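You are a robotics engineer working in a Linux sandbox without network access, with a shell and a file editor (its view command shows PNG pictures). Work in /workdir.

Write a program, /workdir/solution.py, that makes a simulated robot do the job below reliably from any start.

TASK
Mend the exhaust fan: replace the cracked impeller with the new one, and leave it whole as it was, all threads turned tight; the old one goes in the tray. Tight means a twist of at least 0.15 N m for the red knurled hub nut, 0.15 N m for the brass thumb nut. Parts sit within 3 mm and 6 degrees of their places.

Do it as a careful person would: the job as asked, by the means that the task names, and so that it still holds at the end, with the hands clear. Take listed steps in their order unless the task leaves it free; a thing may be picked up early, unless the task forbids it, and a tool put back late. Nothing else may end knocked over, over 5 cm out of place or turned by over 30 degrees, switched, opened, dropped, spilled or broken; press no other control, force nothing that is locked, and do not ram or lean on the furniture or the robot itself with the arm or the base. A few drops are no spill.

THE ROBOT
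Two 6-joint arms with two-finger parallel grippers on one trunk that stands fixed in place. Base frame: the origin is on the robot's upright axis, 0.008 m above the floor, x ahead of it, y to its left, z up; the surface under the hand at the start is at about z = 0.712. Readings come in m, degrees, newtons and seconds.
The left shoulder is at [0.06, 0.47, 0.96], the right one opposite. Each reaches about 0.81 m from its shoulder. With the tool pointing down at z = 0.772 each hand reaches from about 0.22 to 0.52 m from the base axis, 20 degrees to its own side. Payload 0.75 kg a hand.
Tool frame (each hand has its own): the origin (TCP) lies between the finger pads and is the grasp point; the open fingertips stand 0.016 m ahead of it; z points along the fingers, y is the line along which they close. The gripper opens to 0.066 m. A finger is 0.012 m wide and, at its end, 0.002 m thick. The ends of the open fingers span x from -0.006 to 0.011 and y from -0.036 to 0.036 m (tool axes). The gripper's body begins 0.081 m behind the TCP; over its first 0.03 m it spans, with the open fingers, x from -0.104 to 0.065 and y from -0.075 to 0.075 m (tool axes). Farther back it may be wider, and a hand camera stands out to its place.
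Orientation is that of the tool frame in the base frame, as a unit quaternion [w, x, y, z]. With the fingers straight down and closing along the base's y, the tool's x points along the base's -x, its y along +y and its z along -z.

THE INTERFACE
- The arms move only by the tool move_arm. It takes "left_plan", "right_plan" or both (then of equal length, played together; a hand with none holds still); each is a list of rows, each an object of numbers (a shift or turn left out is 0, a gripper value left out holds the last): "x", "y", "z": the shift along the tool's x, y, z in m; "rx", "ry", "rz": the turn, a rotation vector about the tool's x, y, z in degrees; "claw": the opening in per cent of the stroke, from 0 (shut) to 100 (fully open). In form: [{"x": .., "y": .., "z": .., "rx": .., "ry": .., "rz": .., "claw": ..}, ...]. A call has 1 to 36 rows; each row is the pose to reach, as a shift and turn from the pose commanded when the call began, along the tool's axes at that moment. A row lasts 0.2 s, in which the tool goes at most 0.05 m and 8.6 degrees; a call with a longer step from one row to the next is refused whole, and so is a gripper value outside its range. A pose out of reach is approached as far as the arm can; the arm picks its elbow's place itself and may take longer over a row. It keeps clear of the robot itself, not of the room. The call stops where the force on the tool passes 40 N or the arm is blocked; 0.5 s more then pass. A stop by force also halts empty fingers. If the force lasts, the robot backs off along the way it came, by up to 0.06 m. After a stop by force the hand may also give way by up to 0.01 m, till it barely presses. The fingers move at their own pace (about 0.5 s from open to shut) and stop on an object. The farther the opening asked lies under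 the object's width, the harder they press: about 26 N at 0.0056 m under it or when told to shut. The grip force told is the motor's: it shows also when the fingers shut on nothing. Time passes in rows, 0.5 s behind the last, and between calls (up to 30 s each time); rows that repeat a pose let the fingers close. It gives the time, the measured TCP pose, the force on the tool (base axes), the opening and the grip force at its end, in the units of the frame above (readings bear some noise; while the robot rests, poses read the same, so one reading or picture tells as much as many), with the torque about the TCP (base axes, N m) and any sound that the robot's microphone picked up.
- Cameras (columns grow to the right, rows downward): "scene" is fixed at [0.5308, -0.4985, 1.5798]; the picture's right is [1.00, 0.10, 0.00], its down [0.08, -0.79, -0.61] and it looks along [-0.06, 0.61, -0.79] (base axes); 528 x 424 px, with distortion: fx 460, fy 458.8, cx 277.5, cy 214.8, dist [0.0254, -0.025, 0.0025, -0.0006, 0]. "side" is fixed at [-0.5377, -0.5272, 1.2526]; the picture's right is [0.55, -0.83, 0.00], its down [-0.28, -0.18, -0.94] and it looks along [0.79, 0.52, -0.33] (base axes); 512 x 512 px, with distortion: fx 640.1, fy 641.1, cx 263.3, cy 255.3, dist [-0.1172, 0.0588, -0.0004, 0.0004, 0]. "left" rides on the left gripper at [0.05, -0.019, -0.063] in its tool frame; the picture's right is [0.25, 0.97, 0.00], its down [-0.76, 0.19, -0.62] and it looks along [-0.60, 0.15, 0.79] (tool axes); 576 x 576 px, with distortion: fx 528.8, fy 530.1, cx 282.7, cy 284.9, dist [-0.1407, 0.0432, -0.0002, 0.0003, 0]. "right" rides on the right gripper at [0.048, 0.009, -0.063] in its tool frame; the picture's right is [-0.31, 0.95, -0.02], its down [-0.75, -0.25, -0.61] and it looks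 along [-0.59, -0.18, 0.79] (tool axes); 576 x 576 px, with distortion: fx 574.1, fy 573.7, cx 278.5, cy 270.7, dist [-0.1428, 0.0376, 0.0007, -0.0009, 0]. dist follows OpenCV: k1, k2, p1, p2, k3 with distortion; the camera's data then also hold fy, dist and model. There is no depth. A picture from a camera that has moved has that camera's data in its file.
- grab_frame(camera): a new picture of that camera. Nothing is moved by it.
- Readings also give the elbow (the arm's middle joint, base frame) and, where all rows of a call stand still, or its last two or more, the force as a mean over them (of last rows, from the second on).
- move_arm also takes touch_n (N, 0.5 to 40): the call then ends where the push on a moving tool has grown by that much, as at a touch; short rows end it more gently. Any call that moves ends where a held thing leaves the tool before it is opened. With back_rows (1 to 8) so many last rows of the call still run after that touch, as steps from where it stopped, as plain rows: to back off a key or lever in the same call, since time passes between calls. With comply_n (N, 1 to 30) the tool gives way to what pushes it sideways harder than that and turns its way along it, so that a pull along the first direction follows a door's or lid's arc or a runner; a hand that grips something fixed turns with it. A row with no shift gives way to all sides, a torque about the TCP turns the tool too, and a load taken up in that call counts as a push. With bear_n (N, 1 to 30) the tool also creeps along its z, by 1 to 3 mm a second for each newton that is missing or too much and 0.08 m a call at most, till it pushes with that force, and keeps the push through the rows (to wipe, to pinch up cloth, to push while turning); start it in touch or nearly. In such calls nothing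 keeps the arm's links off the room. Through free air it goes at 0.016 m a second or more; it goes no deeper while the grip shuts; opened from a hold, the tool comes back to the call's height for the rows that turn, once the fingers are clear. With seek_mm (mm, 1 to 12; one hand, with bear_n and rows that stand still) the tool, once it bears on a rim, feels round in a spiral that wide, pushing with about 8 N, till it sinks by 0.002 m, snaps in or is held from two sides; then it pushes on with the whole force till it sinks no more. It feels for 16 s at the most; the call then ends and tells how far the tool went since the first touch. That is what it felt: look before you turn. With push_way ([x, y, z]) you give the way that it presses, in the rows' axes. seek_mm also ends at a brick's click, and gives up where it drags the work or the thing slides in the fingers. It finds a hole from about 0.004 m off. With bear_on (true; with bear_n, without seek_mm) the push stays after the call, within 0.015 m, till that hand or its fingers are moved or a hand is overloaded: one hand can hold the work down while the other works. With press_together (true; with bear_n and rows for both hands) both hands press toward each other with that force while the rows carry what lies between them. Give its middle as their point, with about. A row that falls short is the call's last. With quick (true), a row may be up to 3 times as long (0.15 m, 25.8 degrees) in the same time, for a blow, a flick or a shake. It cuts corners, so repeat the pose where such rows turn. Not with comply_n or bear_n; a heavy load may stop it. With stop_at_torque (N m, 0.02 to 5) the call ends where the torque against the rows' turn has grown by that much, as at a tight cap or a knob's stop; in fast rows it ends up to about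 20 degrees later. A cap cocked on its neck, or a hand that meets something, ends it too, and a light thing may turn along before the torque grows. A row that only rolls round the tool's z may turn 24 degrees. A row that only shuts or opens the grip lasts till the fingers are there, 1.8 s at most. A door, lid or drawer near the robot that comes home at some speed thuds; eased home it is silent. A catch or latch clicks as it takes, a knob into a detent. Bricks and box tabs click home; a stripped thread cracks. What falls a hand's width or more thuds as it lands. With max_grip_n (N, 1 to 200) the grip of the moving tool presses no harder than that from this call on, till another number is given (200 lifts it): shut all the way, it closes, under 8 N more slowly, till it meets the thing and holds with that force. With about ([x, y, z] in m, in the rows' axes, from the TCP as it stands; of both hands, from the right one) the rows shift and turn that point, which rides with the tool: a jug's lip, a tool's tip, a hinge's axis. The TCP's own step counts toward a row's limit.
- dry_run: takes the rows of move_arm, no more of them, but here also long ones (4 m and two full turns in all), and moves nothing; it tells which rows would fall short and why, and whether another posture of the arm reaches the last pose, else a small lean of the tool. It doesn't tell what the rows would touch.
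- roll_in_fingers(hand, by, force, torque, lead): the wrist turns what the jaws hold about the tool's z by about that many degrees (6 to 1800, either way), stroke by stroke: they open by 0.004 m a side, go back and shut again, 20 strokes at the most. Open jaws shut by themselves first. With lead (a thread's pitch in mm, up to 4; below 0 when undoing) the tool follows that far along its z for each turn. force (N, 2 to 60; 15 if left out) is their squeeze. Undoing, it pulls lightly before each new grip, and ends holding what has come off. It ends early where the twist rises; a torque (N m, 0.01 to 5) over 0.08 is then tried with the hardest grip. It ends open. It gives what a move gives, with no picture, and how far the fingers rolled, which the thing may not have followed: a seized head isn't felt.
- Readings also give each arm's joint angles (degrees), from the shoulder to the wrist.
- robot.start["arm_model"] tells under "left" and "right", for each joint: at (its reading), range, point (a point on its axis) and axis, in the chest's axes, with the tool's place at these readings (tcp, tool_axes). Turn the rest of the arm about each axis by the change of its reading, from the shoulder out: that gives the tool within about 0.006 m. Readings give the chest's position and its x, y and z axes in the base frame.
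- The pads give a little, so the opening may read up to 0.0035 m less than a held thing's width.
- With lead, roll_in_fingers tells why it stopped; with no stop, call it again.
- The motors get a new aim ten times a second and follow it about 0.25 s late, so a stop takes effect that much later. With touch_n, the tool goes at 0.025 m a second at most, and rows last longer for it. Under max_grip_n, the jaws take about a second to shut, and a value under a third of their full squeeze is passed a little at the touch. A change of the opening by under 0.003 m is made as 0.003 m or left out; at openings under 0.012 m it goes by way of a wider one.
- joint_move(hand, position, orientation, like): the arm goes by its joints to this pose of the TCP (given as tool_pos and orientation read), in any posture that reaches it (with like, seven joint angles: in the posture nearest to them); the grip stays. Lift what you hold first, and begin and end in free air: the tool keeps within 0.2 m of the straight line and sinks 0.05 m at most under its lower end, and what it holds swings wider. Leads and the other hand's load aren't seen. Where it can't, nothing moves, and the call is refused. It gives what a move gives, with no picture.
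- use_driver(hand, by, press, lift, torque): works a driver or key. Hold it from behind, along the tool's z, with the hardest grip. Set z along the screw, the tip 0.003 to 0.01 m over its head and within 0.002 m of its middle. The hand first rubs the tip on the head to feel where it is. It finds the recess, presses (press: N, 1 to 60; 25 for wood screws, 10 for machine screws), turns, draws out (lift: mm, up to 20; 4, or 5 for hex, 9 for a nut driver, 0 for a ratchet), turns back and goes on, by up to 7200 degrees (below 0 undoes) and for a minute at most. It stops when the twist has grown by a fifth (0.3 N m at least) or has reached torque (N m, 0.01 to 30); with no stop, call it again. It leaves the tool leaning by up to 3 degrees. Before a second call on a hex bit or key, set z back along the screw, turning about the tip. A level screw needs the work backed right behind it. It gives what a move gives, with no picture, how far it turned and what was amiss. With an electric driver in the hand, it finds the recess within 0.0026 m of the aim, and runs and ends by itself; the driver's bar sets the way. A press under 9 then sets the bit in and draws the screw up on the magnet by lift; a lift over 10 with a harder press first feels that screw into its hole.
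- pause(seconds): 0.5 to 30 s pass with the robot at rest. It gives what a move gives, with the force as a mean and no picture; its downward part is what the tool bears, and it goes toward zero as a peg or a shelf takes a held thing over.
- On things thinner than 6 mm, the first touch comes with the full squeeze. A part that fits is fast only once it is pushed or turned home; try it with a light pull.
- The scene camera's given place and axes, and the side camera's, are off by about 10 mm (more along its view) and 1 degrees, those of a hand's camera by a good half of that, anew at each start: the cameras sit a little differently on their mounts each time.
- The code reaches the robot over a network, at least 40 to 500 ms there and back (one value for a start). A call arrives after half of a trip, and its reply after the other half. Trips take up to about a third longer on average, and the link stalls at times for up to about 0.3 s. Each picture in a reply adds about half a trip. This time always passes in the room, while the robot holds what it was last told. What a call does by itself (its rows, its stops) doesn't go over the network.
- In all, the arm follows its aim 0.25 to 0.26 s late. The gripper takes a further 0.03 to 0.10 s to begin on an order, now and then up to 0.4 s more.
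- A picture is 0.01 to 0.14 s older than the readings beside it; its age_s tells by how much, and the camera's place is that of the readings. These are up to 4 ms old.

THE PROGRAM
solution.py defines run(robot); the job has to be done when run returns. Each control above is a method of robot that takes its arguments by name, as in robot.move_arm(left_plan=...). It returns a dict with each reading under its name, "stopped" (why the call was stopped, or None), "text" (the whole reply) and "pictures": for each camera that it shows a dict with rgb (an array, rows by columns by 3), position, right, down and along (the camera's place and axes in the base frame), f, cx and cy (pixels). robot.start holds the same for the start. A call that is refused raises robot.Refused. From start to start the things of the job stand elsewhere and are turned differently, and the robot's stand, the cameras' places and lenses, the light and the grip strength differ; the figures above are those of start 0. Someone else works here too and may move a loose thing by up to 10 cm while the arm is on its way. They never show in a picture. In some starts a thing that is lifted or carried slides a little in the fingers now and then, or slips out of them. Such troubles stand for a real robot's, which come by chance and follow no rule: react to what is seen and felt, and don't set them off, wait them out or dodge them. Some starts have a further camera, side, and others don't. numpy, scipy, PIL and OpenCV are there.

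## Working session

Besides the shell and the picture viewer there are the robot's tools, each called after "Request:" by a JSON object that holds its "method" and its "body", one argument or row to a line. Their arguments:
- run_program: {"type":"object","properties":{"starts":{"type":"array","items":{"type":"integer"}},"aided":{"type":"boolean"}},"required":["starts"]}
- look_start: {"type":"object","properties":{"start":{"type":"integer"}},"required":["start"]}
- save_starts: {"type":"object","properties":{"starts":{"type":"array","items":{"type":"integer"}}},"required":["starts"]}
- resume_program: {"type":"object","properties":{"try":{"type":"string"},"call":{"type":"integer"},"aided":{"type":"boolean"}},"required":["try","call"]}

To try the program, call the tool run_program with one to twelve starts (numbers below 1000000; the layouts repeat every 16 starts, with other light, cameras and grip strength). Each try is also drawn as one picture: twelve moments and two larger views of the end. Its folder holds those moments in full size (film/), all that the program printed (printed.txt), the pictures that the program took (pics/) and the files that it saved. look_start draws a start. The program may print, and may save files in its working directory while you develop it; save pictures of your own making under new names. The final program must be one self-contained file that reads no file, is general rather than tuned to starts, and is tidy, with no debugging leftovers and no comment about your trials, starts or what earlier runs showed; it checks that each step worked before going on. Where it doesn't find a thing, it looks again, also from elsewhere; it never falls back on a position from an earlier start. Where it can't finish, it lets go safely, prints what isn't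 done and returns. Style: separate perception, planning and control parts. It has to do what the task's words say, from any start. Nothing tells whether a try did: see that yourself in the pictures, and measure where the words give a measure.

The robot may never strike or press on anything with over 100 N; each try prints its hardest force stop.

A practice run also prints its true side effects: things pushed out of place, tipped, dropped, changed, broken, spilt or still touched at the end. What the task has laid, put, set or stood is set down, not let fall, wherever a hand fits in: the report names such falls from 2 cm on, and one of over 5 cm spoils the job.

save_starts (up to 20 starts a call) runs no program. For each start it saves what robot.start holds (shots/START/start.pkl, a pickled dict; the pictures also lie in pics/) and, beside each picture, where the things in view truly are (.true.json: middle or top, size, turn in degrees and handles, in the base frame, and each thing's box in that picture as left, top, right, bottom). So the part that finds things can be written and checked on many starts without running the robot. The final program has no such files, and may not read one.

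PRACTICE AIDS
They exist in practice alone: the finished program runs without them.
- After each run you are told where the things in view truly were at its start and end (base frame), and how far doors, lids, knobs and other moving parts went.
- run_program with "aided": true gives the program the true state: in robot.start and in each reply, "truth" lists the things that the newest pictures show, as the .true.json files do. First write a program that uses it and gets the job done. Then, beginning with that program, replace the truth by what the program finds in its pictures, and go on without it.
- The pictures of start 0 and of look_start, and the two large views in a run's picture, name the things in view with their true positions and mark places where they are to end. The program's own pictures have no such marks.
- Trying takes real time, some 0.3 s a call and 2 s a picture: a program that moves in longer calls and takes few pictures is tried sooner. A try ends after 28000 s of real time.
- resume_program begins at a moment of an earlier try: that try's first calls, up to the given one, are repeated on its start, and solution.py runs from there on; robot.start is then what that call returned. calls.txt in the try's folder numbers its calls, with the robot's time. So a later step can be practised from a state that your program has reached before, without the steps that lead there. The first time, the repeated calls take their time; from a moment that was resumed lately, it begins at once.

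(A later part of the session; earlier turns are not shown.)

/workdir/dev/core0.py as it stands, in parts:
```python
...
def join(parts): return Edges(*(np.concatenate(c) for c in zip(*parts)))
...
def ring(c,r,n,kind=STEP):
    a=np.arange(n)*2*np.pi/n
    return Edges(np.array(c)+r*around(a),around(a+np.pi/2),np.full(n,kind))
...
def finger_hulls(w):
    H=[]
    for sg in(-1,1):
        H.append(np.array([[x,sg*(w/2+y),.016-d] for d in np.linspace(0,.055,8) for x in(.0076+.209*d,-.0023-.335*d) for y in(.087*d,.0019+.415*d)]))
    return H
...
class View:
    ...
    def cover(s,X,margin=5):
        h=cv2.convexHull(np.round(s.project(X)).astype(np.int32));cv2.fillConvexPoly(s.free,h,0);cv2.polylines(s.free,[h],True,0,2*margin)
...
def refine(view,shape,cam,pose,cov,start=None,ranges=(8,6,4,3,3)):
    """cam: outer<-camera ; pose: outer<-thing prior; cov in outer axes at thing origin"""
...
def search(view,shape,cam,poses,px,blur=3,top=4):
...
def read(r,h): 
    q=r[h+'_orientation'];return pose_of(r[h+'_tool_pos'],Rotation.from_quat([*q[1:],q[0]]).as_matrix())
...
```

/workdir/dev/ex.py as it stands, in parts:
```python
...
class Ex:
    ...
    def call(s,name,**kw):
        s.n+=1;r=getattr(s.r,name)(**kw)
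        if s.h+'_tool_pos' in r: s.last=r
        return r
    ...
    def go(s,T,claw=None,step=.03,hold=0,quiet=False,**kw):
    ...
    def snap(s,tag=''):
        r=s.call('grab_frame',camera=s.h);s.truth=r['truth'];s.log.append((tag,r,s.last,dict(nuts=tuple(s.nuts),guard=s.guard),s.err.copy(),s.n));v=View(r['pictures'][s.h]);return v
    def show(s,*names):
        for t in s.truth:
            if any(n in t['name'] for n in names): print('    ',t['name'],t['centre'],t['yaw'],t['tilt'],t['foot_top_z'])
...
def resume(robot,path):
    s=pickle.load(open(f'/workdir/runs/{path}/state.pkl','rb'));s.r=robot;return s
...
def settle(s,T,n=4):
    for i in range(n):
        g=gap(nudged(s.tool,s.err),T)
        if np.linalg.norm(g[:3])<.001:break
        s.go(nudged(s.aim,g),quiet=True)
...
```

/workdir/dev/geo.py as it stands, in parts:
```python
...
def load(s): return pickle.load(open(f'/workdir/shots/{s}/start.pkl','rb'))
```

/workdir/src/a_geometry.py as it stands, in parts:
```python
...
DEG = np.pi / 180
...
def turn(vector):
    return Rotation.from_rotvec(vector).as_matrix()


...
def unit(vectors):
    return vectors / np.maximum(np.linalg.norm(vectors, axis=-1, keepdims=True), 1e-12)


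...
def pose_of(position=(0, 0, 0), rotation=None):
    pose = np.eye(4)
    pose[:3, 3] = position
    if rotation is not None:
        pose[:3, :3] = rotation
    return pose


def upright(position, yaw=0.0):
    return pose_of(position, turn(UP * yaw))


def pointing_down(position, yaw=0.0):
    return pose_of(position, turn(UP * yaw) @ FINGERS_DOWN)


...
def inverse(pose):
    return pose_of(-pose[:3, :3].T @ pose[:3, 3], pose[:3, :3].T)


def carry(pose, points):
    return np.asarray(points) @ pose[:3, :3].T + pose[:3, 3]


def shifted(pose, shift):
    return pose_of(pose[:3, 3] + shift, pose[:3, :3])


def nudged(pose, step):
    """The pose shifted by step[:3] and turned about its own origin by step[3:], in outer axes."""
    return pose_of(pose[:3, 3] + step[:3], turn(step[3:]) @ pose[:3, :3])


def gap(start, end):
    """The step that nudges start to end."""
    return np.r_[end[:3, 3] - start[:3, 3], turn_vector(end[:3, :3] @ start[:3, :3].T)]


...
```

View /workdir/v/a.png

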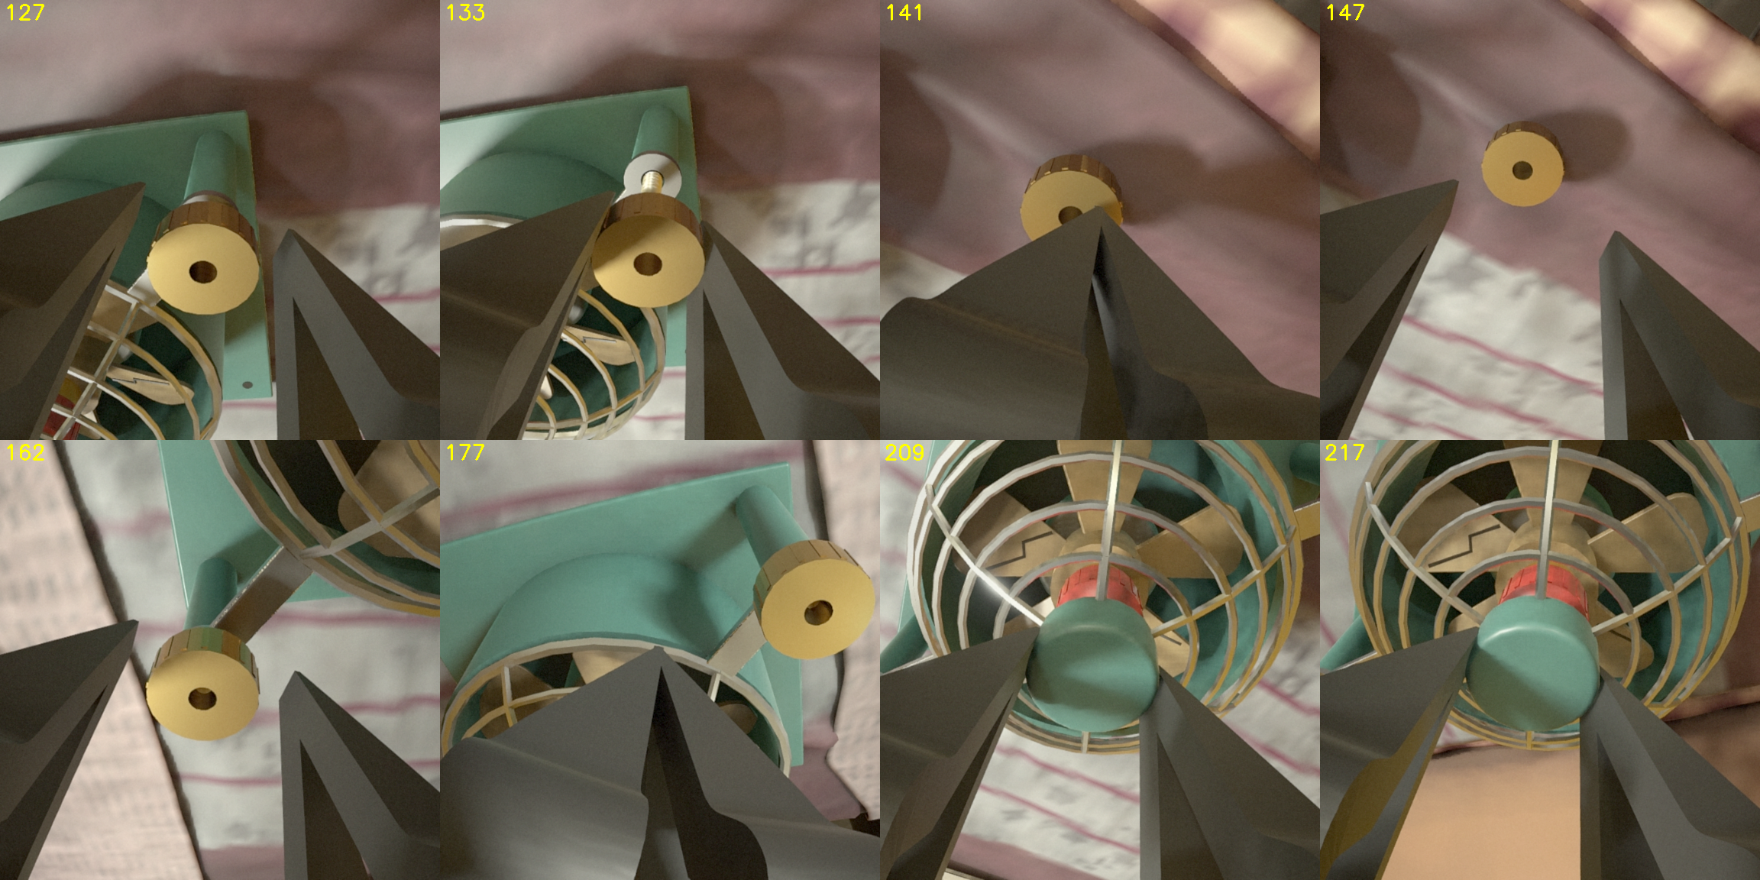

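```bash
cd /workdir/dev; cat >> ex.py <<'E'
def nutin(s):
    v=s.snap('nutin')
    for h in finger_hulls(s.last[s.h+'_gripper_width']): v.cover(carry(inverse(s.mount),h),3)
    sh=lambda eye:join([ring((0,0,0),.013*s.scale,48),ring((0,0,0),.00317*s.scale,16)])
    tool=nudged(s.tool,s.err);cam=tool@s.mount;T0=upright(tool[:3,3]-[0,0,.004])
    c=search(v,sh,cam,[nudged(T0,np.r_[cam[:3,2]*d,0,0,0]) for d in np.arange(-.012,.013,.003)],90,3)
    r=max((refine(v,sh,cam,T0,np.diag([.01]*3+[.003]*3)**2,T) for T in c),key=lambda r:r[3])
    return (carry(inverse(tool),r[0][:3,3])*1000).round(1),round(r[2],2)
Ex.nutin=nutin
E
cat > ../solution.py <<'E'
import sys; sys.path.insert(0,'/workdir/dev')
from ex import *
def run(robot):
    sys.stdout=open('out.txt','w',buffering=1)
    e=resume(robot,'004_start3');D=[]
    c0=e.call
    for z in (3,8):
      for x in (-3,-1.5,0,1.5,3,5,7,9):
        for k in range(2):
            p,_=e.nutin();T=nudged(e.tool,e.err);T=shifted(T,T[:3,:3]@(p-[x,0,z])*MM);e.settle(T,3)
        a=e.nutin()
        e.call('move_arm',left_plan=[dict(claw=0)]);w=e.last['left_gripper_width'];b=e.nutin()
        e.call('pause',seconds=4);w2=e.last['left_gripper_width'];c=e.nutin()
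        print(a[0],b[0],w,c[0],w2,c[1],e.last['left_force'])
        e.call('move_arm',left_plan=[dict(claw=60)])
    e.show('exhaust fan')
    e.go(shifted(e.aim,[0,0,.08]));rng=np.random.default_rng(0)
    for base in ([.40,.28,.87],[.50,.14,.87],[.35,.45,.80]):
        T=pointing_down(base,-.4);e.go(shifted(T,[0,0,.04]),quiet=True)
        for i in range(16):
            e.go(nudged(T,np.r_[rng.normal(0,.004,3),rng.normal(0,.5*DEG,3)]),quiet=True);D.append((e.aim,e.last))
            if i<4:
                for k in range(3): e.call('pause',seconds=.5);D.append((e.aim,e.last))
        e.go(shifted(T,[0,0,.04]),quiet=True)
    pickle.dump(D,open('dyn.pkl','wb'))
E
```

```text
(no output)
```

Request:
{"method": "resume_program", "body": {
  "try": "004_start3",
  "call": 34,
  "aided": true
}}

```text
start 3: the program ran to its end; ended at 436 s after 274 calls; force stops 0; side effects: none; picture: runs/008_start3/film.png
truly, at the start (base frame, m): new impeller middle [0.344, 0.008, 0.732], turned -30.0 degrees; brass collar middle [0.454, 0.201, 0.782], turned -100.0 degrees; wire guard middle [0.454, 0.201, 0.801], turned -55.0 degrees; red knurled hub nut middle [0.454, 0.201, 0.796], turned -100.0 degrees; brass thumb nut middle [0.398, 0.28, 0.788], turned -100.0 degrees; brass thumb nut middle [0.51, 0.122, 0.788], turned -100.0 degrees; cracked impeller middle [0.454, 0.198, 0.763], turned -100.0 degrees; fan scrap top [0.34, -0.151, 0.721], turned -89.0 degrees; tray middle [0.34, -0.151, 0.727], turned -89.0 degrees; green exhaust fan middle [0.454, 0.201, 0.757], turned -100.0 degrees; batten holder middle [0.533, -0.163, 0.738], turned -101.0 degrees; see-through carrier bag middle [0.545, -0.22, 0.775]; wide yellow tape roll middle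 [0.589, -0.104, 0.746], turned -101.0 degrees; batten holder middle [0.518, -0.23, 0.738], turned -101.0 degrees; ceiling rose middle [0.609, -0.223, 0.772], turned -101.0 degrees; screw box middle [0.513, -0.302, 0.734], turned -95.0 degrees
truly, at the end (base frame, m): new impeller middle [0.344, 0.008, 0.732], turned -30.0 degrees; brass collar middle [0.455, 0.202, 0.782], turned -101.0 degrees; wire guard middle [0.455, 0.202, 0.801], turned -56.0 degrees; red knurled hub nut middle [0.455, 0.202, 0.796], turned -100.0 degrees; brass thumb nut middle [0.4, 0.282, 0.788], turned -102.0 degrees; brass thumb nut middle [0.51, 0.122, 0.788], turned -100.0 degrees; cracked impeller middle [0.454, 0.199, 0.763], turned -101.0 degrees; fan scrap top [0.34, -0.151, 0.721], turned -89.0 degrees; tray middle [0.34, -0.151, 0.727], turned -89.0 degrees; green exhaust fan middle [0.455, 0.202, 0.757], turned -101.0 degrees; batten holder middle [0.533, -0.163, 0.738], turned -101.0 degrees; see-through carrier bag middle [0.545, -0.22, 0.775]; wide yellow tape roll middle [0.589, -0.104, 0.746], turned -101.0 degrees; batten holder middle [0.518, -0.23, 0.738], turned -101.0 degrees; ceiling rose middle [0.609, -0.223, 0.772], turned -101.0 degrees; screw box middle [0.513, -0.302, 0.734], turned -95.0 degrees
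```

```bash
cd /workdir; d=$(ls -d runs/* | tail -1); echo $d; cut -c1-170 $d/out.txt; cd dev; cat > kin0.py <<'E'
from core0 import *
class Kin:
    def __init__(s,start,h):
        m=start['arm_model'][h];k=[0,1,3,4,5,6];s.k=k
        chest=pose_of(start['chest position'])
        s.at=np.array(m['at'])[k]*DEG;s.pts=carry(chest,np.array(m['point'])[k]);s.ax=unit(np.array(m['axis'])[k]);s.tool=read(start,h)
    def fk(s,q):
        T=np.eye(4);P=[];A=[]
        for d,p,a in zip(q-s.at,s.pts,s.ax):
            P.append(carry(T,p));A.append(T[:3,:3]@a);R=turn(a*d);T=T@pose_of(p-R@p,R)
        T=T@s.tool;A=np.array(A);return T,np.c_[np.cross(A,T[:3,3]-np.array(P)),A].T
    def ik(s,T,q):
        for i in range(8):
            C,J=s.fk(q);q=q+np.linalg.solve(J,gap(C,T))
        return q
E
cat > t7.py <<E
from kin0 import *
import pickle
D=pickle.load(open('../$d/dyn.pkl','rb'));K=Kin(pickle.load(open('../shots/3/start.pkl','rb')),'left');pq=0
for aim,r in D:
    q0=np.array(r['left_joint angles'])[K.k]*DEG;q=K.ik(read(r,'left'),q0);qa=K.ik(aim,q0)
    f=lambda a:' '.join('%5.2f'%x for x in a/DEG)
    print('%5.1f'%r['clock'],'lag',f(qa-q),' moved',f(q-pq),' ik-read',f(q-q0)[:17]);pq=q
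E
python3 t7.py | sed -n '1,22p;29,50p'
```

```text
runs/008_start3
[-3.5 -0.1  3.2] [-3.5  0.2  3.3] 0.0221 [-3.5  0.2  3.3] 0.0221 1.0 [-1.2, 1.1, -0.5]
[-0.5  0.2  3.3] [-0.7  0.2  3.1] 0.0224 [-0.7  0.2  3.1] 0.0224 0.91 [0.2, -0.2, 8.6]
[-0.7 -0.   3. ] [-0.7  0.2  3. ] 0.0224 [-0.7  0.2  3. ] 0.0224 0.98 [1.8, -1.7, 1.3]
[ 1.8 -0.2  2.3] [2.  0.1 2.3] 0.0224 [2.  0.1 2.3] 0.0224 0.98 [-1.7, 0.9, 0.8]
[3.1 0.2 2.9] [3.2 0.2 3.3] 0.0224 [3.2 0.2 3.3] 0.0224 0.93 [-3.6, 1.7, -0.1]
[ 5.1 -0.2  2.9] [5.  0.1 2.9] 0.0221 [5.  0.1 2.9] 0.0221 0.98 [-1.9, 0.3, 1.7]
[ 7.6 -0.5  2.8] [7.9 0.1 3. ] 0.0221 [7.9 0.1 2.9] 0.0221 0.89 [-3.9, 2.7, 0.8]
[ 9.5 -0.3  2.6] [9.5 0.1 2.6] 0.0221 [9.5 0.1 2.7] 0.0221 0.85 [-1.3, -0.4, 2.0]
[-3.1 -0.8  8.1] [-3.2  0.1  8.2] 0.0221 [-3.2  0.1  8.2] 0.0221 1.0 [3.4, -2.7, 0.3]
[ 0.8 -0.1  9.4] [0.8 0.1 9.5] 0.0221 [0.8 0.1 9.5] 0.0221 0.96 [-1.1, 0.0, -0.4]
[-0.2 -0.3  8.2] [-0.5  0.1  8.1] 0.0221 [-0.5  0.1  8.1] 0.0221 0.96 [1.1, -1.0, 5.1]
[ 2.  -0.6  9.3] [2.  0.1 9.3] 0.0224 [2.  0.1 9.3] 0.0224 0.91 [-1.3, -0.3, 6.1]
[2.6 0.7 7.6] [2.7 0.1 7.6] 0.0224 [2.7 0.1 7.6] 0.0224 0.98 [-2.3, 1.0, 0.5]
[ 7.  -0.1  9.2] [6.5 0.1 9. ] 0.0221 [6.5 0.1 9. ] 0.0221 0.98 [3.4, -1.9, 3.5]
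[ 6.8 -0.2  8.5] [6.8 0.1 8.3] 0.0221 [ 6.9 -0.   8.2] 0.0221 0.89 [-2.6, 1.8, 3.5]
[9.1 0.5 7.6] [9.1 0.1 7.6] 0.0221 [9.1 0.1 7.6] 0.0221 0.92 [-2.7, 2.2, 1.4]
     green exhaust fan [0.455, 0.202, 0.757] -101.0 0 [0.717, 0.796]
218 go 323.1 off [ -2.7   2.3 -11.7] [0.8 1.6 0. ] F [-0.7, -0.4, -3.3] [-0.06, -0.1, 0.0] w 0.0392 0.2  
325.6 lag  0.17  0.47  0.80 -0.00 -0.93  0.17  moved 29.09 14.86 106.41 -0.10 58.22  6.41  ik-read -0.01  0.06 -0.09
326.9 lag  0.15  0.46  0.70  0.04 -0.71  0.12  moved  0.02  0.01  0.10 -0.04 -0.22  0.05  ik-read  0.01 -0.03  0.00
328.3 lag  0.15  0.46  0.70  0.04 -0.71  0.12  moved  0.00  0.00  0.00  0.00  0.00  0.00  ik-read  0.01 -0.03  0.00
329.7 lag  0.15  0.46  0.70  0.04 -0.71  0.12  moved  0.00  0.00  0.00  0.00  0.00  0.00  ik-read  0.01 -0.03  0.00
330.8 lag -0.08  0.55  0.40  0.06 -0.33 -0.17  moved -0.96  0.59  0.48  0.68 -1.59 -1.44  ik-read -0.04  0.05 -0.02
332.1 lag -0.07  0.55  0.31  0.06 -0.24 -0.16  moved -0.01 -0.00  0.09  0.00 -0.09 -0.01  ik-read -0.05 -0.05  0.08
333.5 lag -0.07  0.55  0.31  0.06 -0.24 -0.16  moved  0.00  0.00  0.00  0.00  0.00  0.00  ik-read -0.05 -0.05  0.08
334.8 lag -0.07  0.55  0.31  0.06 -0.24 -0.16  moved  0.00  0.00  0.00  0.00  0.00  0.00  ik-read -0.05 -0.05  0.08
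335.9 lag  0.30 -0.80  0.40 -0.13 -0.17  0.14  moved  1.39  0.03  2.44 -0.08 -1.15  1.43  ik-read -0.06 -0.02  0.02
337.3 lag  0.28 -0.78  0.28 -0.13 -0.06  0.13  moved  0.02 -0.02  0.12  0.00 -0.10  0.02  ik-read -0.04 -0.03  0.04
338.6 lag  0.28 -0.78  0.28 -0.13 -0.06  0.13  moved  0.00  0.00  0.00  0.00  0.00  0.00  ik-read -0.04 -0.03  0.04
340.0 lag  0.28 -0.78  0.28 -0.13 -0.06  0.13  moved  0.00  0.00  0.00  0.00  0.00  0.00  ik-read -0.04 -0.03  0.04
341.1 lag -0.12  0.06 -0.57 -0.38  0.41  0.08  moved -0.56  0.05 -1.56 -0.88  1.50  0.04  ik-read -0.01  0.02 -0.01
342.4 lag -0.04  0.03 -0.29 -0.29  0.02  0.22  moved -0.08  0.03 -0.28 -0.09  0.39 -0.14  ik-read -0.08  0.05 -0.09
343.8 lag -0.05  0.02 -0.27 -0.29  0.02  0.21  moved  0.01  0.01 -0.01  0.00  0.00  0.01  ik-read -0.07  0.06 -0.11
345.1 lag -0.05  0.02 -0.27 -0.29  0.02  0.21  moved  0.00  0.00  0.00  0.00  0.00  0.00  ik-read -0.07  0.06 -0.11
346.2 lag -0.22  0.30 -0.27  0.35 -0.45 -0.27  moved -0.02  0.27 -0.31  0.61 -0.24 -0.47  ik-read -0.09  0.03 -0.02
347.3 lag  0.01 -0.55  0.51  0.13  0.04  0.04  moved  0.71  0.01 -0.01 -0.35  0.22  1.02  ik-read  0.02  0.04 -0.03
348.4 lag  0.24 -0.97  0.18 -0.07  0.07  0.26  moved  0.02 -0.02  0.14 -0.73  0.20  1.12  ik-read -0.05  0.02  0.02
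349.4 lag  0.03  0.38 -0.81  0.28  0.59 -0.27  moved -1.56  0.10 -0.77  1.37  0.53 -1.95  ik-read -0.12  0.02 -0.06
350.5 lag  0.00  0.05 -0.24  0.13 -0.32 -0.06  moved -0.40 -0.08 -0.01  0.21 -0.08 -1.32  ik-read -0.01 -0.06  0.03
351.6 lag  0.57 -1.27  0.27 -0.44 -0.14  0.74  moved  1.36 -0.18  1.73 -0.78 -0.99  1.20  ik-read -0.05  0.06 -0.04
362.7 lag  0.08  0.36  0.13  0.46 -0.47  0.29  moved  8.29 30.16 -53.06  0.14 21.95  7.87  ik-read -0.06  0.06 -0.17
364.1 lag  0.08  0.35 -0.11  0.46 -0.21  0.16  moved  0.00  0.02  0.24 -0.00 -0.26  0.14  ik-read -0.05 -0.03 -0.02
365.5 lag  0.08  0.35 -0.11  0.46 -0.21  0.16  moved  0.00  0.00  0.00  0.00  0.00  0.00  ik-read -0.05 -0.03 -0.02
366.9 lag  0.08  0.35 -0.11  0.46 -0.21  0.16  moved  0.00  0.00  0.00  0.00  0.00  0.00  ik-read -0.05 -0.03 -0.02
368.0 lag  0.27 -0.54 -0.17  0.03  0.29  0.39  moved  0.20  0.06 -0.11 -0.00  0.05  0.07  ik-read -0.05  0.13 -0.13
369.4 lag  0.26 -0.52 -0.20  0.03  0.31  0.38  moved  0.01 -0.02  0.04 -0.00 -0.02  0.01  ik-read -0.04  0.11 -0.09
370.7 lag  0.26 -0.52 -0.20  0.03  0.31  0.38  moved  0.00  0.00  0.00  0.00  0.00  0.00  ik-read -0.04  0.11 -0.09
372.1 lag  0.26 -0.52 -0.20  0.03  0.31  0.38  moved  0.00  0.00  0.00  0.00  0.00  0.00  ik-read -0.04  0.11 -0.09
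373.2 lag  0.16 -2.15  0.53  0.07 -0.48  0.06  moved  0.27 -0.05  3.51 -0.40 -1.11  0.36  ik-read -0.07  0.06 -0.08
374.5 lag  0.15 -2.05  0.30  0.12 -0.50  0.04  moved  0.01 -0.09  0.22 -0.05  0.03  0.02  ik-read -0.06  0.06 -0.06
375.9 lag  0.15 -2.05  0.30  0.12 -0.50  0.04  moved  0.00  0.00  0.00  0.00  0.00  0.00  ik-read -0.06  0.06 -0.06
377.3 lag  0.15 -2.04  0.31  0.12 -0.52  0.04  moved -0.00 -0.01 -0.01  0.00  0.01 -0.00  ik-read -0.06  0.05 -0.06
378.4 lag -0.05  0.09 -0.25  0.13 -0.00  0.08  moved -0.17  1.14 -7.12  0.02  4.43  0.07  ik-read -0.03  0.10 -0.28
379.7 lag -0.05  0.03 -0.12  0.13 -0.07  0.08  moved -0.00  0.06 -0.13 -0.00  0.07 -0.00  ik-read -0.04  0.05 -0.11
381.1 lag -0.05  0.03 -0.12  0.13 -0.07  0.08  moved  0.00  0.00  0.00  0.00  0.00  0.00  ik-read -0.04  0.05 -0.11
382.5 lag -0.05  0.03 -0.12  0.13 -0.07  0.08  moved  0.00  0.00  0.00  0.00  0.00  0.00  ik-read -0.04  0.05 -0.11
383.5 lag -0.11 -1.56  1.03  0.31 -0.72 -0.52  moved -0.70 -0.08  3.02  0.40 -2.88 -1.25  ik-read -0.03 -0.02  0.11
384.8 lag  0.31 -2.46  0.92 -0.08 -0.62  0.39  moved  0.48 -0.61  3.43 -0.06 -2.16  0.59  ik-read -0.05  0.07 -0.16
385.9 lag -0.10 -0.19 -0.36  0.08  0.24  0.03  moved -0.36 -0.17 -3.08 -0.26  2.99  0.06  ik-read -0.11  0.00 -0.04
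387.0 lag  0.28 -2.52  1.19  0.04 -0.85  0.03  moved  0.36 -0.43  3.31 -0.02 -1.60  0.37  ik-read -0.05  0.07 -0.13
388.1 lag  0.10  0.45 -0.47  0.21 -0.28  0.27  moved  0.09  0.10 -2.30 -0.32 -0.32  0.04  ik-read -0.06 -0.03 -0.02
389.1 lag -0.08 -0.51  0.50  0.36 -0.09 -0.28  moved  0.04  0.12 -0.23  0.26  0.11 -0.96  ik-read -0.02 -0.01 -0.05
```

```bash
cd /workdir/dev; cat > ../solution.py <<'E'
import sys; sys.path.insert(0,'/workdir/dev')
from ex import *
from kin0 import Kin
def run(robot):
    sys.stdout=open('out.txt','w',buffering=1)
    e=Ex(robot);K=Kin(robot.start,'left');f=lambda a:' '.join('%5.2f'%x for x in a/DEG)
    for base in ([.33,.42,.89],[.44,.25,.91],[.50,.14,.91]):
        T=pointing_down(base,-.4);x,y,z,w=Rotation.from_matrix(T[:3,:3]).as_quat()
        e.call('joint_move',hand='left',position=base,orientation=[w,x,y,z]);e.aim=T
        q0=K.ik(T,np.array(e.last['left_joint angles'])[K.k]*DEG);pq=K.ik(e.tool,q0);print(base,'jm lag',f(q0-pq),e.last['clock'])
        for d in (-2,-2.2,-2.4,-2.5,-2.6,-1.6,-.6,2,2.2,2.4,2.5,2.6):
            qa=q0+d*DEG;e.go(K.fk(qa)[0],hold=4,quiet=True);q=K.ik(e.tool,q0)
            print('%4.1f'%d,'lag',f(qa-q),' moved',f(q-pq),e.last['left_mean force']);pq=q
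E
```

```text
(no output)
```

Request:
{"method": "run_program", "body": {
  "starts": [3,0,6],
  "aided": true
}}

```text
start 3: the program ran to its end; ended at 74 s after 39 calls; force stops 0; side effects: none; picture: runs/009_start3/film.png
truly, at the start (base frame, m): new impeller middle [0.344, 0.008, 0.732], turned -30.0 degrees; brass collar middle [0.454, 0.201, 0.782], turned -100.0 degrees; wire guard middle [0.454, 0.201, 0.801], turned -55.0 degrees; red knurled hub nut middle [0.454, 0.201, 0.796], turned -100.0 degrees; brass thumb nut middle [0.398, 0.28, 0.788], turned -100.0 degrees; brass thumb nut middle [0.51, 0.122, 0.788], turned -100.0 degrees; cracked impeller middle [0.454, 0.198, 0.763], turned -100.0 degrees; fan scrap top [0.34, -0.151, 0.721], turned -89.0 degrees; tray middle [0.34, -0.151, 0.727], turned -89.0 degrees; green exhaust fan middle [0.454, 0.201, 0.757], turned -100.0 degrees; batten holder middle [0.533, -0.163, 0.738], turned -101.0 degrees; see-through carrier bag middle [0.545, -0.22, 0.775]; wide yellow tape roll middle [0.589, -0.104, 0.746], turned -101.0 degrees; batten holder middle [0.518, -0.23, 0.738], turned -101.0 degrees; ceiling rose middle [0.609, -0.223, 0.772], turned -101.0 degrees; screw box middle [0.513, -0.302, 0.734], turned -95.0 degrees
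truly, at the end (base frame, m): new impeller middle [0.344, 0.008, 0.732], turned -30.0 degrees; brass collar middle [0.454, 0.201, 0.782], turned -100.0 degrees; wire guard middle [0.454, 0.201, 0.801], turned -55.0 degrees; red knurled hub nut middle [0.454, 0.201, 0.796], turned -100.0 degrees; brass thumb nut middle [0.398, 0.28, 0.788], turned -100.0 degrees; brass thumb nut middle [0.51, 0.122, 0.788], turned -100.0 degrees; cracked impeller middle [0.454, 0.198, 0.763], turned -100.0 degrees; fan scrap top [0.34, -0.151, 0.721], turned -89.0 degrees; green exhaust fan middle [0.454, 0.201, 0.757], turned -100.0 degrees; tray middle [0.34, -0.151, 0.727], turned -89.0 degrees; wide yellow tape roll middle [0.589, -0.104, 0.746], turned -101.0 degrees; batten holder middle [0.533, -0.163, 0.738], turned -101.0 degrees; see-through carrier bag middle [0.545, -0.22, 0.775]; batten holder middle [0.518, -0.23, 0.738], turned -101.0 degrees; ceiling rose middle [0.639, -0.157, 0.734], turned -101.0 degrees; exhaust fan leaflet middle [0.832, 0.143, 0.85], turned -97.0 degrees

start 0: the program ran to its end; ended at 74 s after 39 calls; force stops 0; side effects: none; picture: runs/009_start0/film.png
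truly, at the start (base frame, m): new impeller middle [0.419, -0.02, 0.727], turned 40.0 degrees; brass collar middle [0.504, 0.144, 0.779], turned -106.0 degrees; wire guard middle [0.504, 0.144, 0.799], turned -61.0 degrees; red knurled hub nut middle [0.504, 0.144, 0.794], turned -106.0 degrees; brass thumb nut middle [0.456, 0.232, 0.786], turned -106.0 degrees; brass thumb nut middle [0.553, 0.056, 0.786], turned -106.0 degrees; cracked impeller middle [0.504, 0.141, 0.759], turned -106.0 degrees; fan scrap top [0.366, -0.216, 0.716], turned -81.0 degrees; tray middle [0.366, -0.216, 0.722], turned -81.0 degrees; green exhaust fan middle [0.504, 0.144, 0.753], turned -106.0 degrees; batten holder middle [0.557, -0.219, 0.734], turned -103.0 degrees; see-through carrier bag middle [0.569, -0.276, 0.771]; wide yellow tape roll middle [0.615, -0.162, 0.743], turned -103.0 degrees; batten holder middle [0.54, -0.286, 0.734], turned -103.0 degrees; screw box middle [0.533, -0.357, 0.73], turned -97.0 degrees; ceiling rose middle [0.632, -0.281, 0.768], turned -102.0 degrees
truly, at the end (base frame, m): new impeller middle [0.419, -0.02, 0.727], turned 40.0 degrees; brass collar middle [0.504, 0.144, 0.779], turned -106.0 degrees; wire guard middle [0.504, 0.144, 0.799], turned -61.0 degrees; red knurled hub nut middle [0.504, 0.144, 0.794], turned -106.0 degrees; brass thumb nut middle [0.456, 0.232, 0.786], turned -106.0 degrees; brass thumb nut middle [0.553, 0.056, 0.786], turned -106.0 degrees; cracked impeller middle [0.504, 0.141, 0.759], turned -106.0 degrees; fan scrap top [0.366, -0.216, 0.716], turned -81.0 degrees; green exhaust fan middle [0.504, 0.144, 0.753], turned -106.0 degrees; tray middle [0.366, -0.216, 0.722], turned -81.0 degrees; wide yellow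 tape roll middle [0.615, -0.162, 0.743], turned -103.0 degrees; batten holder middle [0.557, -0.219, 0.734], turned -103.0 degrees; see-through carrier bag middle [0.569, -0.276, 0.771]; batten holder middle [0.54, -0.286, 0.734], turned -103.0 degrees; exhaust fan leaflet middle [0.865, 0.066, 0.845], turned -115.0 degrees; ceiling rose middle [0.664, -0.217, 0.728], turned -103.0 degrees

start 6: the program ran to its end; ended at 70 s after 39 calls; force stops 0; side effects: none; picture: runs/009_start6/film.png
truly, at the start (base frame, m): new impeller middle [0.318, -0.097, 0.74], turned -44.0 degrees; wire guard middle [0.36, 0.306, 0.809], turned -42.0 degrees; red knurled hub nut middle [0.36, 0.306, 0.805], turned -87.0 degrees; brass thumb nut middle [0.287, 0.372, 0.797], turned -87.0 degrees; brass thumb nut middle [0.432, 0.24, 0.797], turned -87.0 degrees; cracked impeller middle [0.36, 0.303, 0.771], turned -87.0 degrees; fan scrap top [0.327, 0.106, 0.729], turned -78.0 degrees; green exhaust fan middle [0.36, 0.306, 0.765], turned -87.0 degrees; tray middle [0.327, 0.106, 0.734], turned -78.0 degrees; see-through carrier bag middle [0.539, -0.063, 0.783]; batten holder middle [0.513, -0.011, 0.747], turned -88.0 degrees; exhaust fan leaflet middle [0.651, 0.478, 0.858], turned -82.0 degrees; batten holder middle [0.514, -0.08, 0.747], turned -88.0 degrees; wide yellow tape roll middle [0.554, 0.059, 0.758], turned -88.0 degrees; screw box middle [0.525, -0.151, 0.743], turned -83.0 degrees; ceiling rose middle [0.601, -0.052, 0.779], turned -88.0 degrees
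truly, at the end (base frame, m): new impeller middle [0.318, -0.097, 0.74], turned -44.0 degrees; wire guard middle [0.36, 0.306, 0.809], turned -42.0 degrees; red knurled hub nut middle [0.36, 0.306, 0.805], turned -87.0 degrees; brass thumb nut middle [0.287, 0.372, 0.797], turned -87.0 degrees; brass thumb nut middle [0.432, 0.24, 0.797], turned -87.0 degrees; cracked impeller middle [0.36, 0.303, 0.771], turned -87.0 degrees; fan scrap top [0.327, 0.106, 0.729], turned -78.0 degrees; wide yellow tape roll middle [0.554, 0.059, 0.758], turned -88.0 degrees; tray middle [0.327, 0.106, 0.734], turned -78.0 degrees; batten holder middle [0.513, -0.011, 0.747], turned -88.0 degrees; see-through carrier bag middle [0.539, -0.063, 0.783]; ceiling rose middle [0.615, 0.018, 0.741], turned -88.0 degrees; green exhaust fan middle [0.36, 0.306, 0.765], turned -87.0 degrees; ceiling rose middle [0.601, -0.052, 0.779], turned -88.0 degrees; batten holder middle [0.514, -0.08, 0.747], turned -88.0 degrees; junction box middle [0.608, -0.054, 0.744], turned -108.0 degrees
```

```bash
cd /workdir; for d in $(ls -d runs/* | tail -3); do echo $d; stat -c %y $d/solution.py $d/out.txt; sed -n '1,13p;27,39p' $d/out.txt; done
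```

```text
runs/009_start0
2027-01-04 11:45:58.466249773 +0000
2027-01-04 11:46:39.429267391 +0000
[0.33, 0.42, 0.89] jm lag -0.19 -1.42  0.06  0.02 -0.14 -0.28 1.8
-2.0 lag  0.04 -1.68 -0.75 -0.37 -0.17 -0.04  moved -2.23 -1.73 -1.19 -1.60 -1.97 -2.24 [0.19, -0.49, -2.52]
-2.2 lag -0.01 -1.59 -0.77 -0.10  0.10  0.22  moved -0.16 -0.30 -0.18 -0.48 -0.47 -0.46 [0.19, -0.22, -3.06]
-2.4 lag -0.13 -1.77 -0.45  0.08 -0.15  0.03  moved -0.08 -0.02 -0.51 -0.38  0.05 -0.01 [-0.18, 0.17, -2.66]
-2.5 lag  0.03 -1.85 -0.39 -0.35 -0.32  0.49  moved -0.26 -0.02 -0.16  0.33  0.07 -0.57 [0.06, -0.28, -3.08]
-2.6 lag -0.16 -1.81 -0.53  0.12 -0.38 -0.03  moved  0.09 -0.14  0.04 -0.58 -0.03  0.42 [-0.01, 0.2, -2.77]
-1.6 lag -0.13 -0.82  0.30  0.27  0.26 -0.09  moved  0.97  0.01  0.16  0.85  0.36  1.06 [2.64, -0.18, -0.02]
-0.6 lag -0.10 -0.27  0.28  0.32  0.16 -0.12  moved  0.97  0.45  1.02  0.95  1.10  1.04 [0.54, 0.19, 1.75]
 2.0 lag  0.15  0.20  0.16  0.31  0.16 -0.07  moved  2.35  2.13  2.72  2.62  2.59  2.54 [0.85, 0.12, 1.53]
 2.2 lag  0.01  0.14  0.20  0.31  0.10 -0.08  moved  0.34  0.25  0.16  0.20  0.26  0.22 [0.41, 0.11, 1.58]
 2.4 lag -0.07  0.19  0.18  0.16 -0.01 -0.18  moved  0.28  0.15  0.21  0.35  0.31  0.30 [0.6, 0.4, 1.51]
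 2.5 lag -0.10  0.09  0.08  0.09  0.15 -0.08  moved  0.13  0.20  0.20  0.17 -0.06 -0.00 [0.61, -0.3, 1.69]
 2.6 lag -0.25 -0.09  0.15  0.12  0.00 -0.30  moved  0.25  0.28  0.03  0.07  0.25  0.32 [0.19, -0.11, 1.36]
[0.5, 0.14, 0.91] jm lag  0.16 -0.30 -1.02 -0.23  0.29  0.45 51.0
-2.0 lag -0.19 -2.31 -1.20 -0.12  0.08  0.03  moved -1.65  0.00 -1.82 -2.11 -1.78 -1.58 [-1.2, 0.63, -2.0]
-2.2 lag -0.32 -2.43 -0.88  0.16 -0.18 -0.24  moved -0.07 -0.08 -0.52 -0.49  0.06  0.07 [0.4, -0.49, -1.71]
-2.4 lag -0.28 -2.63 -0.70 -0.00  0.22 -0.32  moved -0.24  0.00 -0.39 -0.04 -0.60 -0.12 [7.01, -4.69, -0.09]
-2.5 lag -0.25 -2.85 -0.37 -0.11 -0.18 -0.28  moved -0.13  0.12 -0.43  0.01  0.31 -0.15 [-1.43, 0.99, -2.88]
-2.6 lag -0.09 -2.88 -0.63 -0.23 -0.19 -0.12  moved -0.26 -0.08  0.16  0.02 -0.09 -0.26 [0.0, -0.43, -2.33]
-1.6 lag  0.11 -1.99 -0.15  0.27  0.15  0.23  moved  0.81  0.11  0.52  0.50  0.66  0.65 [6.17, -3.96, 0.32]
-0.6 lag  0.16 -0.86 -0.26  0.03  0.42  0.37  moved  0.95 -0.13  1.11  1.24  0.73  0.86 [3.33, -2.15, 1.22]
 2.0 lag  0.19 -0.39 -0.06  0.17  0.16  0.21  moved  2.57  2.13  2.40  2.46  2.86  2.75 [-0.16, 0.31, 1.08]
 2.2 lag  0.23 -0.56  0.15  0.04 -0.15  0.32  moved  0.15  0.37 -0.01  0.34  0.51  0.10 [1.26, -1.09, 1.26]
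 2.4 lag  0.06 -0.17 -0.60  0.24  0.43  0.28  moved  0.37 -0.18  0.96 -0.00 -0.38  0.24 [1.49, -1.29, 1.75]
 2.5 lag  0.13 -0.12 -0.82  0.13  0.49  0.38  moved  0.03  0.05  0.32  0.22  0.04  0.00 [0.25, 0.11, 1.13]
 2.6 lag  0.06 -0.41 -0.68  0.29  0.11  0.32  moved  0.17  0.38 -0.03 -0.06  0.47  0.16 [-5.33, 4.43, -0.25]
runs/009_start3
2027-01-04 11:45:40.943653077 +0000
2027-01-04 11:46:23.620061887 +0000
[0.33, 0.42, 0.89] jm lag -0.39 -0.24  0.46  0.01 -0.79 -0.47 1.4
-2.0 lag  0.01 -1.57 -0.73 -0.27 -0.07  0.24  moved -2.40 -0.67 -0.82 -1.73 -2.72 -2.70 [-0.09, -0.24, -2.04]
-2.2 lag  0.02 -1.57 -0.65 -0.37 -0.28  0.08  moved -0.20 -0.20 -0.28 -0.09  0.01 -0.04 [-0.08, -0.59, -2.1]
-2.4 lag -0.06 -1.41 -0.72 -0.09 -0.03 -0.06  moved -0.12 -0.36 -0.13 -0.49 -0.45 -0.06 [0.22, -0.06, -2.28]
-2.5 lag -0.19 -1.48 -0.60  0.24 -0.24 -0.40  moved  0.02 -0.03 -0.22 -0.42  0.12  0.24 [0.35, 0.21, -2.38]
-2.6 lag -0.34 -1.61 -0.56  0.13 -0.34 -0.54  moved  0.05  0.03 -0.14  0.00 -0.00  0.05 [-0.15, -0.27, -2.27]
-1.6 lag  0.04 -0.59  0.13  0.25  0.31 -0.15  moved  0.62 -0.02  0.30  0.88  0.36  0.61 [0.98, 0.03, 0.56]
-0.6 lag -0.14 -0.23  0.35  0.46  0.28 -0.24  moved  1.18  0.64  0.79  0.79  1.02  1.09 [0.49, 0.34, 1.3]
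 2.0 lag  0.19  0.06  0.19  0.18  0.16  0.05  moved  2.27  2.31  2.76  2.87  2.72  2.31 [0.71, 0.3, 1.11]
 2.2 lag  0.28  0.06 -0.04  0.08  0.31  0.33  moved  0.11  0.20  0.43  0.31  0.06 -0.09 [0.1, 0.19, 1.03]
 2.4 lag  0.19  0.08  0.02  0.09  0.37  0.38  moved  0.29  0.17  0.14  0.19  0.14  0.15 [0.8, 0.33, 1.07]
 2.5 lag  0.20  0.04  0.07 -0.11  0.43  0.46  moved  0.09  0.14  0.04  0.30  0.04  0.02 [0.73, -0.26, 0.93]
 2.6 lag  0.11 -0.00 -0.19  0.05  0.48 -0.02  moved  0.19  0.15  0.36 -0.06  0.05  0.58 [-0.14, 0.52, 0.9]
[0.5, 0.14, 0.91] jm lag  0.12 -0.32 -0.91 -0.08  0.25  0.05 51.0
-2.0 lag -0.13 -2.44 -0.36 -0.09 -0.28 -0.37  moved -1.75  0.12 -2.55 -1.99 -1.46 -1.58 [0.24, -0.08, -1.1]
-2.2 lag -0.09 -2.72  0.23 -0.29 -0.57 -0.31  moved -0.24  0.08 -0.79 -0.00  0.09 -0.26 [-1.78, 1.22, -2.08]
-2.4 lag -0.07 -2.91 -0.03 -0.18 -0.22  0.03  moved -0.22 -0.00  0.06 -0.31 -0.55 -0.54 [5.92, -4.04, 0.15]
-2.5 lag -0.13 -2.92 -0.18 -0.23 -0.25 -0.15  moved -0.04 -0.09  0.06 -0.05 -0.07  0.08 [-0.29, 0.14, -2.62]
-2.6 lag -0.15 -2.97 -0.05 -0.14 -0.47 -0.18  moved -0.08 -0.06 -0.23 -0.19  0.12 -0.07 [1.22, -1.02, -1.91]
-1.6 lag  0.16 -1.90  0.42  0.08 -0.06  0.31  moved  0.69 -0.07  0.53  0.78  0.59  0.52 [4.62, -3.15, 0.55]
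-0.6 lag  0.18 -0.91  0.10  0.08  0.22  0.38  moved  0.98  0.01  1.33  1.00  0.73  0.92 [2.32, -1.47, 0.91]
 2.0 lag  0.02 -0.62  0.34  0.31  0.05 -0.09  moved  2.76  2.31  2.35  2.37  2.77  3.07 [0.67, -0.44, 1.22]
 2.2 lag  0.15 -0.92  0.47 -0.03 -0.45  0.12  moved  0.07  0.51  0.07  0.54  0.70 -0.00 [-3.27, 3.15, -0.15]
 2.4 lag  0.08 -0.60 -0.18  0.24  0.17  0.18  moved  0.26 -0.13  0.85 -0.07 -0.42  0.14 [-2.08, 1.58, 0.64]
 2.5 lag  0.06 -0.57 -0.42 -0.04  0.24  0.21  moved  0.12  0.07  0.34  0.38  0.03  0.07 [1.3, -0.89, 1.32]
 2.6 lag  0.18 -0.51 -0.30  0.01  0.24  0.36  moved -0.02  0.04 -0.02  0.05  0.09 -0.05 [-1.35, 1.59, 0.47]
runs/009_start6
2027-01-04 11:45:48.026268705 +0000
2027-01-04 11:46:27.545119749 +0000
[0.33, 0.42, 0.89] jm lag -0.40  0.09  0.35  0.00 -0.66 -0.72 1.3
-2.0 lag  0.28 -1.49 -0.67 -0.41 -0.32  0.22  moved -2.68 -0.42 -0.98 -1.59 -2.34 -2.95 [0.01, -0.49, -2.52]
-2.2 lag  0.10 -1.68 -0.59 -0.07 -0.45 -0.01  moved -0.03 -0.01 -0.28 -0.54 -0.08  0.03 [0.38, 0.06, -2.83]
-2.4 lag  0.14 -1.73 -0.66 -0.22 -0.11  0.33  moved -0.24 -0.14 -0.13 -0.05 -0.54 -0.54 [0.2, -0.49, -2.53]
-2.5 lag  0.22 -1.70 -0.60 -0.39  0.09  0.47  moved -0.17 -0.13 -0.16  0.07 -0.29 -0.24 [0.97, -0.65, -2.12]
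-2.6 lag  0.09 -1.78 -0.58 -0.07 -0.02  0.21  moved  0.03 -0.02 -0.12 -0.42  0.01  0.16 [0.02, 0.57, -2.7]
-1.6 lag -0.02 -0.74  0.28  0.12  0.31 -0.14  moved  1.11 -0.04  0.13  0.81  0.67  1.35 [1.79, -0.04, 0.58]
-0.6 lag  0.12 -0.03  0.50 -0.12 -0.08  0.36  moved  0.86  0.29  0.78  1.24  1.38  0.50 [0.57, 0.36, 1.07]
 2.0 lag -0.30 -0.00  0.04  0.13  0.49 -0.17  moved  3.02  2.57  3.06  2.34  2.03  3.13 [0.59, 0.0, 1.7]
 2.2 lag -0.24 -0.19  0.14  0.15  0.49 -0.09  moved  0.14  0.39  0.10  0.18  0.20  0.12 [0.47, 0.25, 1.52]
 2.4 lag -0.18 -0.15  0.14  0.14  0.39 -0.27  moved  0.14  0.16  0.20  0.20  0.31  0.38 [0.38, 0.47, 1.27]
 2.5 lag -0.19 -0.02  0.07  0.09  0.39 -0.05  moved  0.11 -0.03  0.17  0.15  0.10 -0.11 [0.87, 0.2, 0.98]
 2.6 lag -0.21  0.07 -0.07  0.30  0.51 -0.13  moved  0.11  0.01  0.24 -0.11 -0.02  0.17 [0.6, 0.34, 1.25]
[0.5, 0.14, 0.91] jm lag  0.15 -0.57 -0.42 -0.18 -0.20  0.10 48.0
-2.0 lag -0.11 -2.56 -0.45 -0.23 -0.39 -0.23  moved -1.73 -0.01 -1.97 -1.95 -1.81 -1.68 [-1.42, 0.87, -2.03]
-2.2 lag -0.22 -2.75 -0.36 -0.04 -0.55 -0.36  moved -0.10 -0.01 -0.28 -0.39 -0.04 -0.07 [0.33, -0.59, -1.66]
-2.4 lag -0.07 -3.03  0.19 -0.26 -0.53 -0.29  moved -0.35  0.09 -0.76  0.01 -0.22 -0.27 [5.76, -3.91, -0.43]
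-2.5 lag -0.09 -2.79 -0.13 -0.39 -0.24 -0.31  moved -0.08 -0.35  0.22  0.04 -0.39 -0.08 [7.8, -5.33, 0.45]
-2.6 lag -0.10 -2.97 -0.08 -0.13 -0.43 -0.36  moved -0.08  0.08 -0.15 -0.36  0.09 -0.06 [2.14, -1.62, -1.44]
-1.6 lag  0.16 -1.87  0.15  0.20  0.15  0.07  moved  0.74 -0.10  0.77  0.67  0.42  0.58 [3.66, -2.69, 0.18]
-0.6 lag  0.14 -0.82  0.02  0.08  0.20  0.13  moved  1.01 -0.06  1.13  1.12  0.95  0.94 [1.85, -1.29, 1.38]
 2.0 lag  0.26 -0.65  0.75  0.15  0.02  0.39  moved  2.49  2.43  1.87  2.54  2.78  2.34 [0.83, -0.84, 1.12]
 2.2 lag  0.20 -0.78  0.42  0.13  0.02  0.02  moved  0.26  0.33  0.53  0.22  0.20  0.56 [-1.5, 1.39, 0.74]
 2.4 lag  0.15 -0.64  0.14  0.03  0.00  0.04  moved  0.24  0.06  0.49  0.30  0.22  0.18 [1.65, -1.4, 1.48]
 2.5 lag  0.16 -0.96  0.19  0.15 -0.35  0.04  moved  0.10  0.43  0.04 -0.02  0.45  0.10 [-5.29, 4.65, -0.22]
 2.6 lag  0.16 -0.86  0.28  0.23 -0.24  0.05  moved  0.09 -0.01  0.01  0.01 -0.01  0.09 [-1.74, 1.53, 0.73]
```

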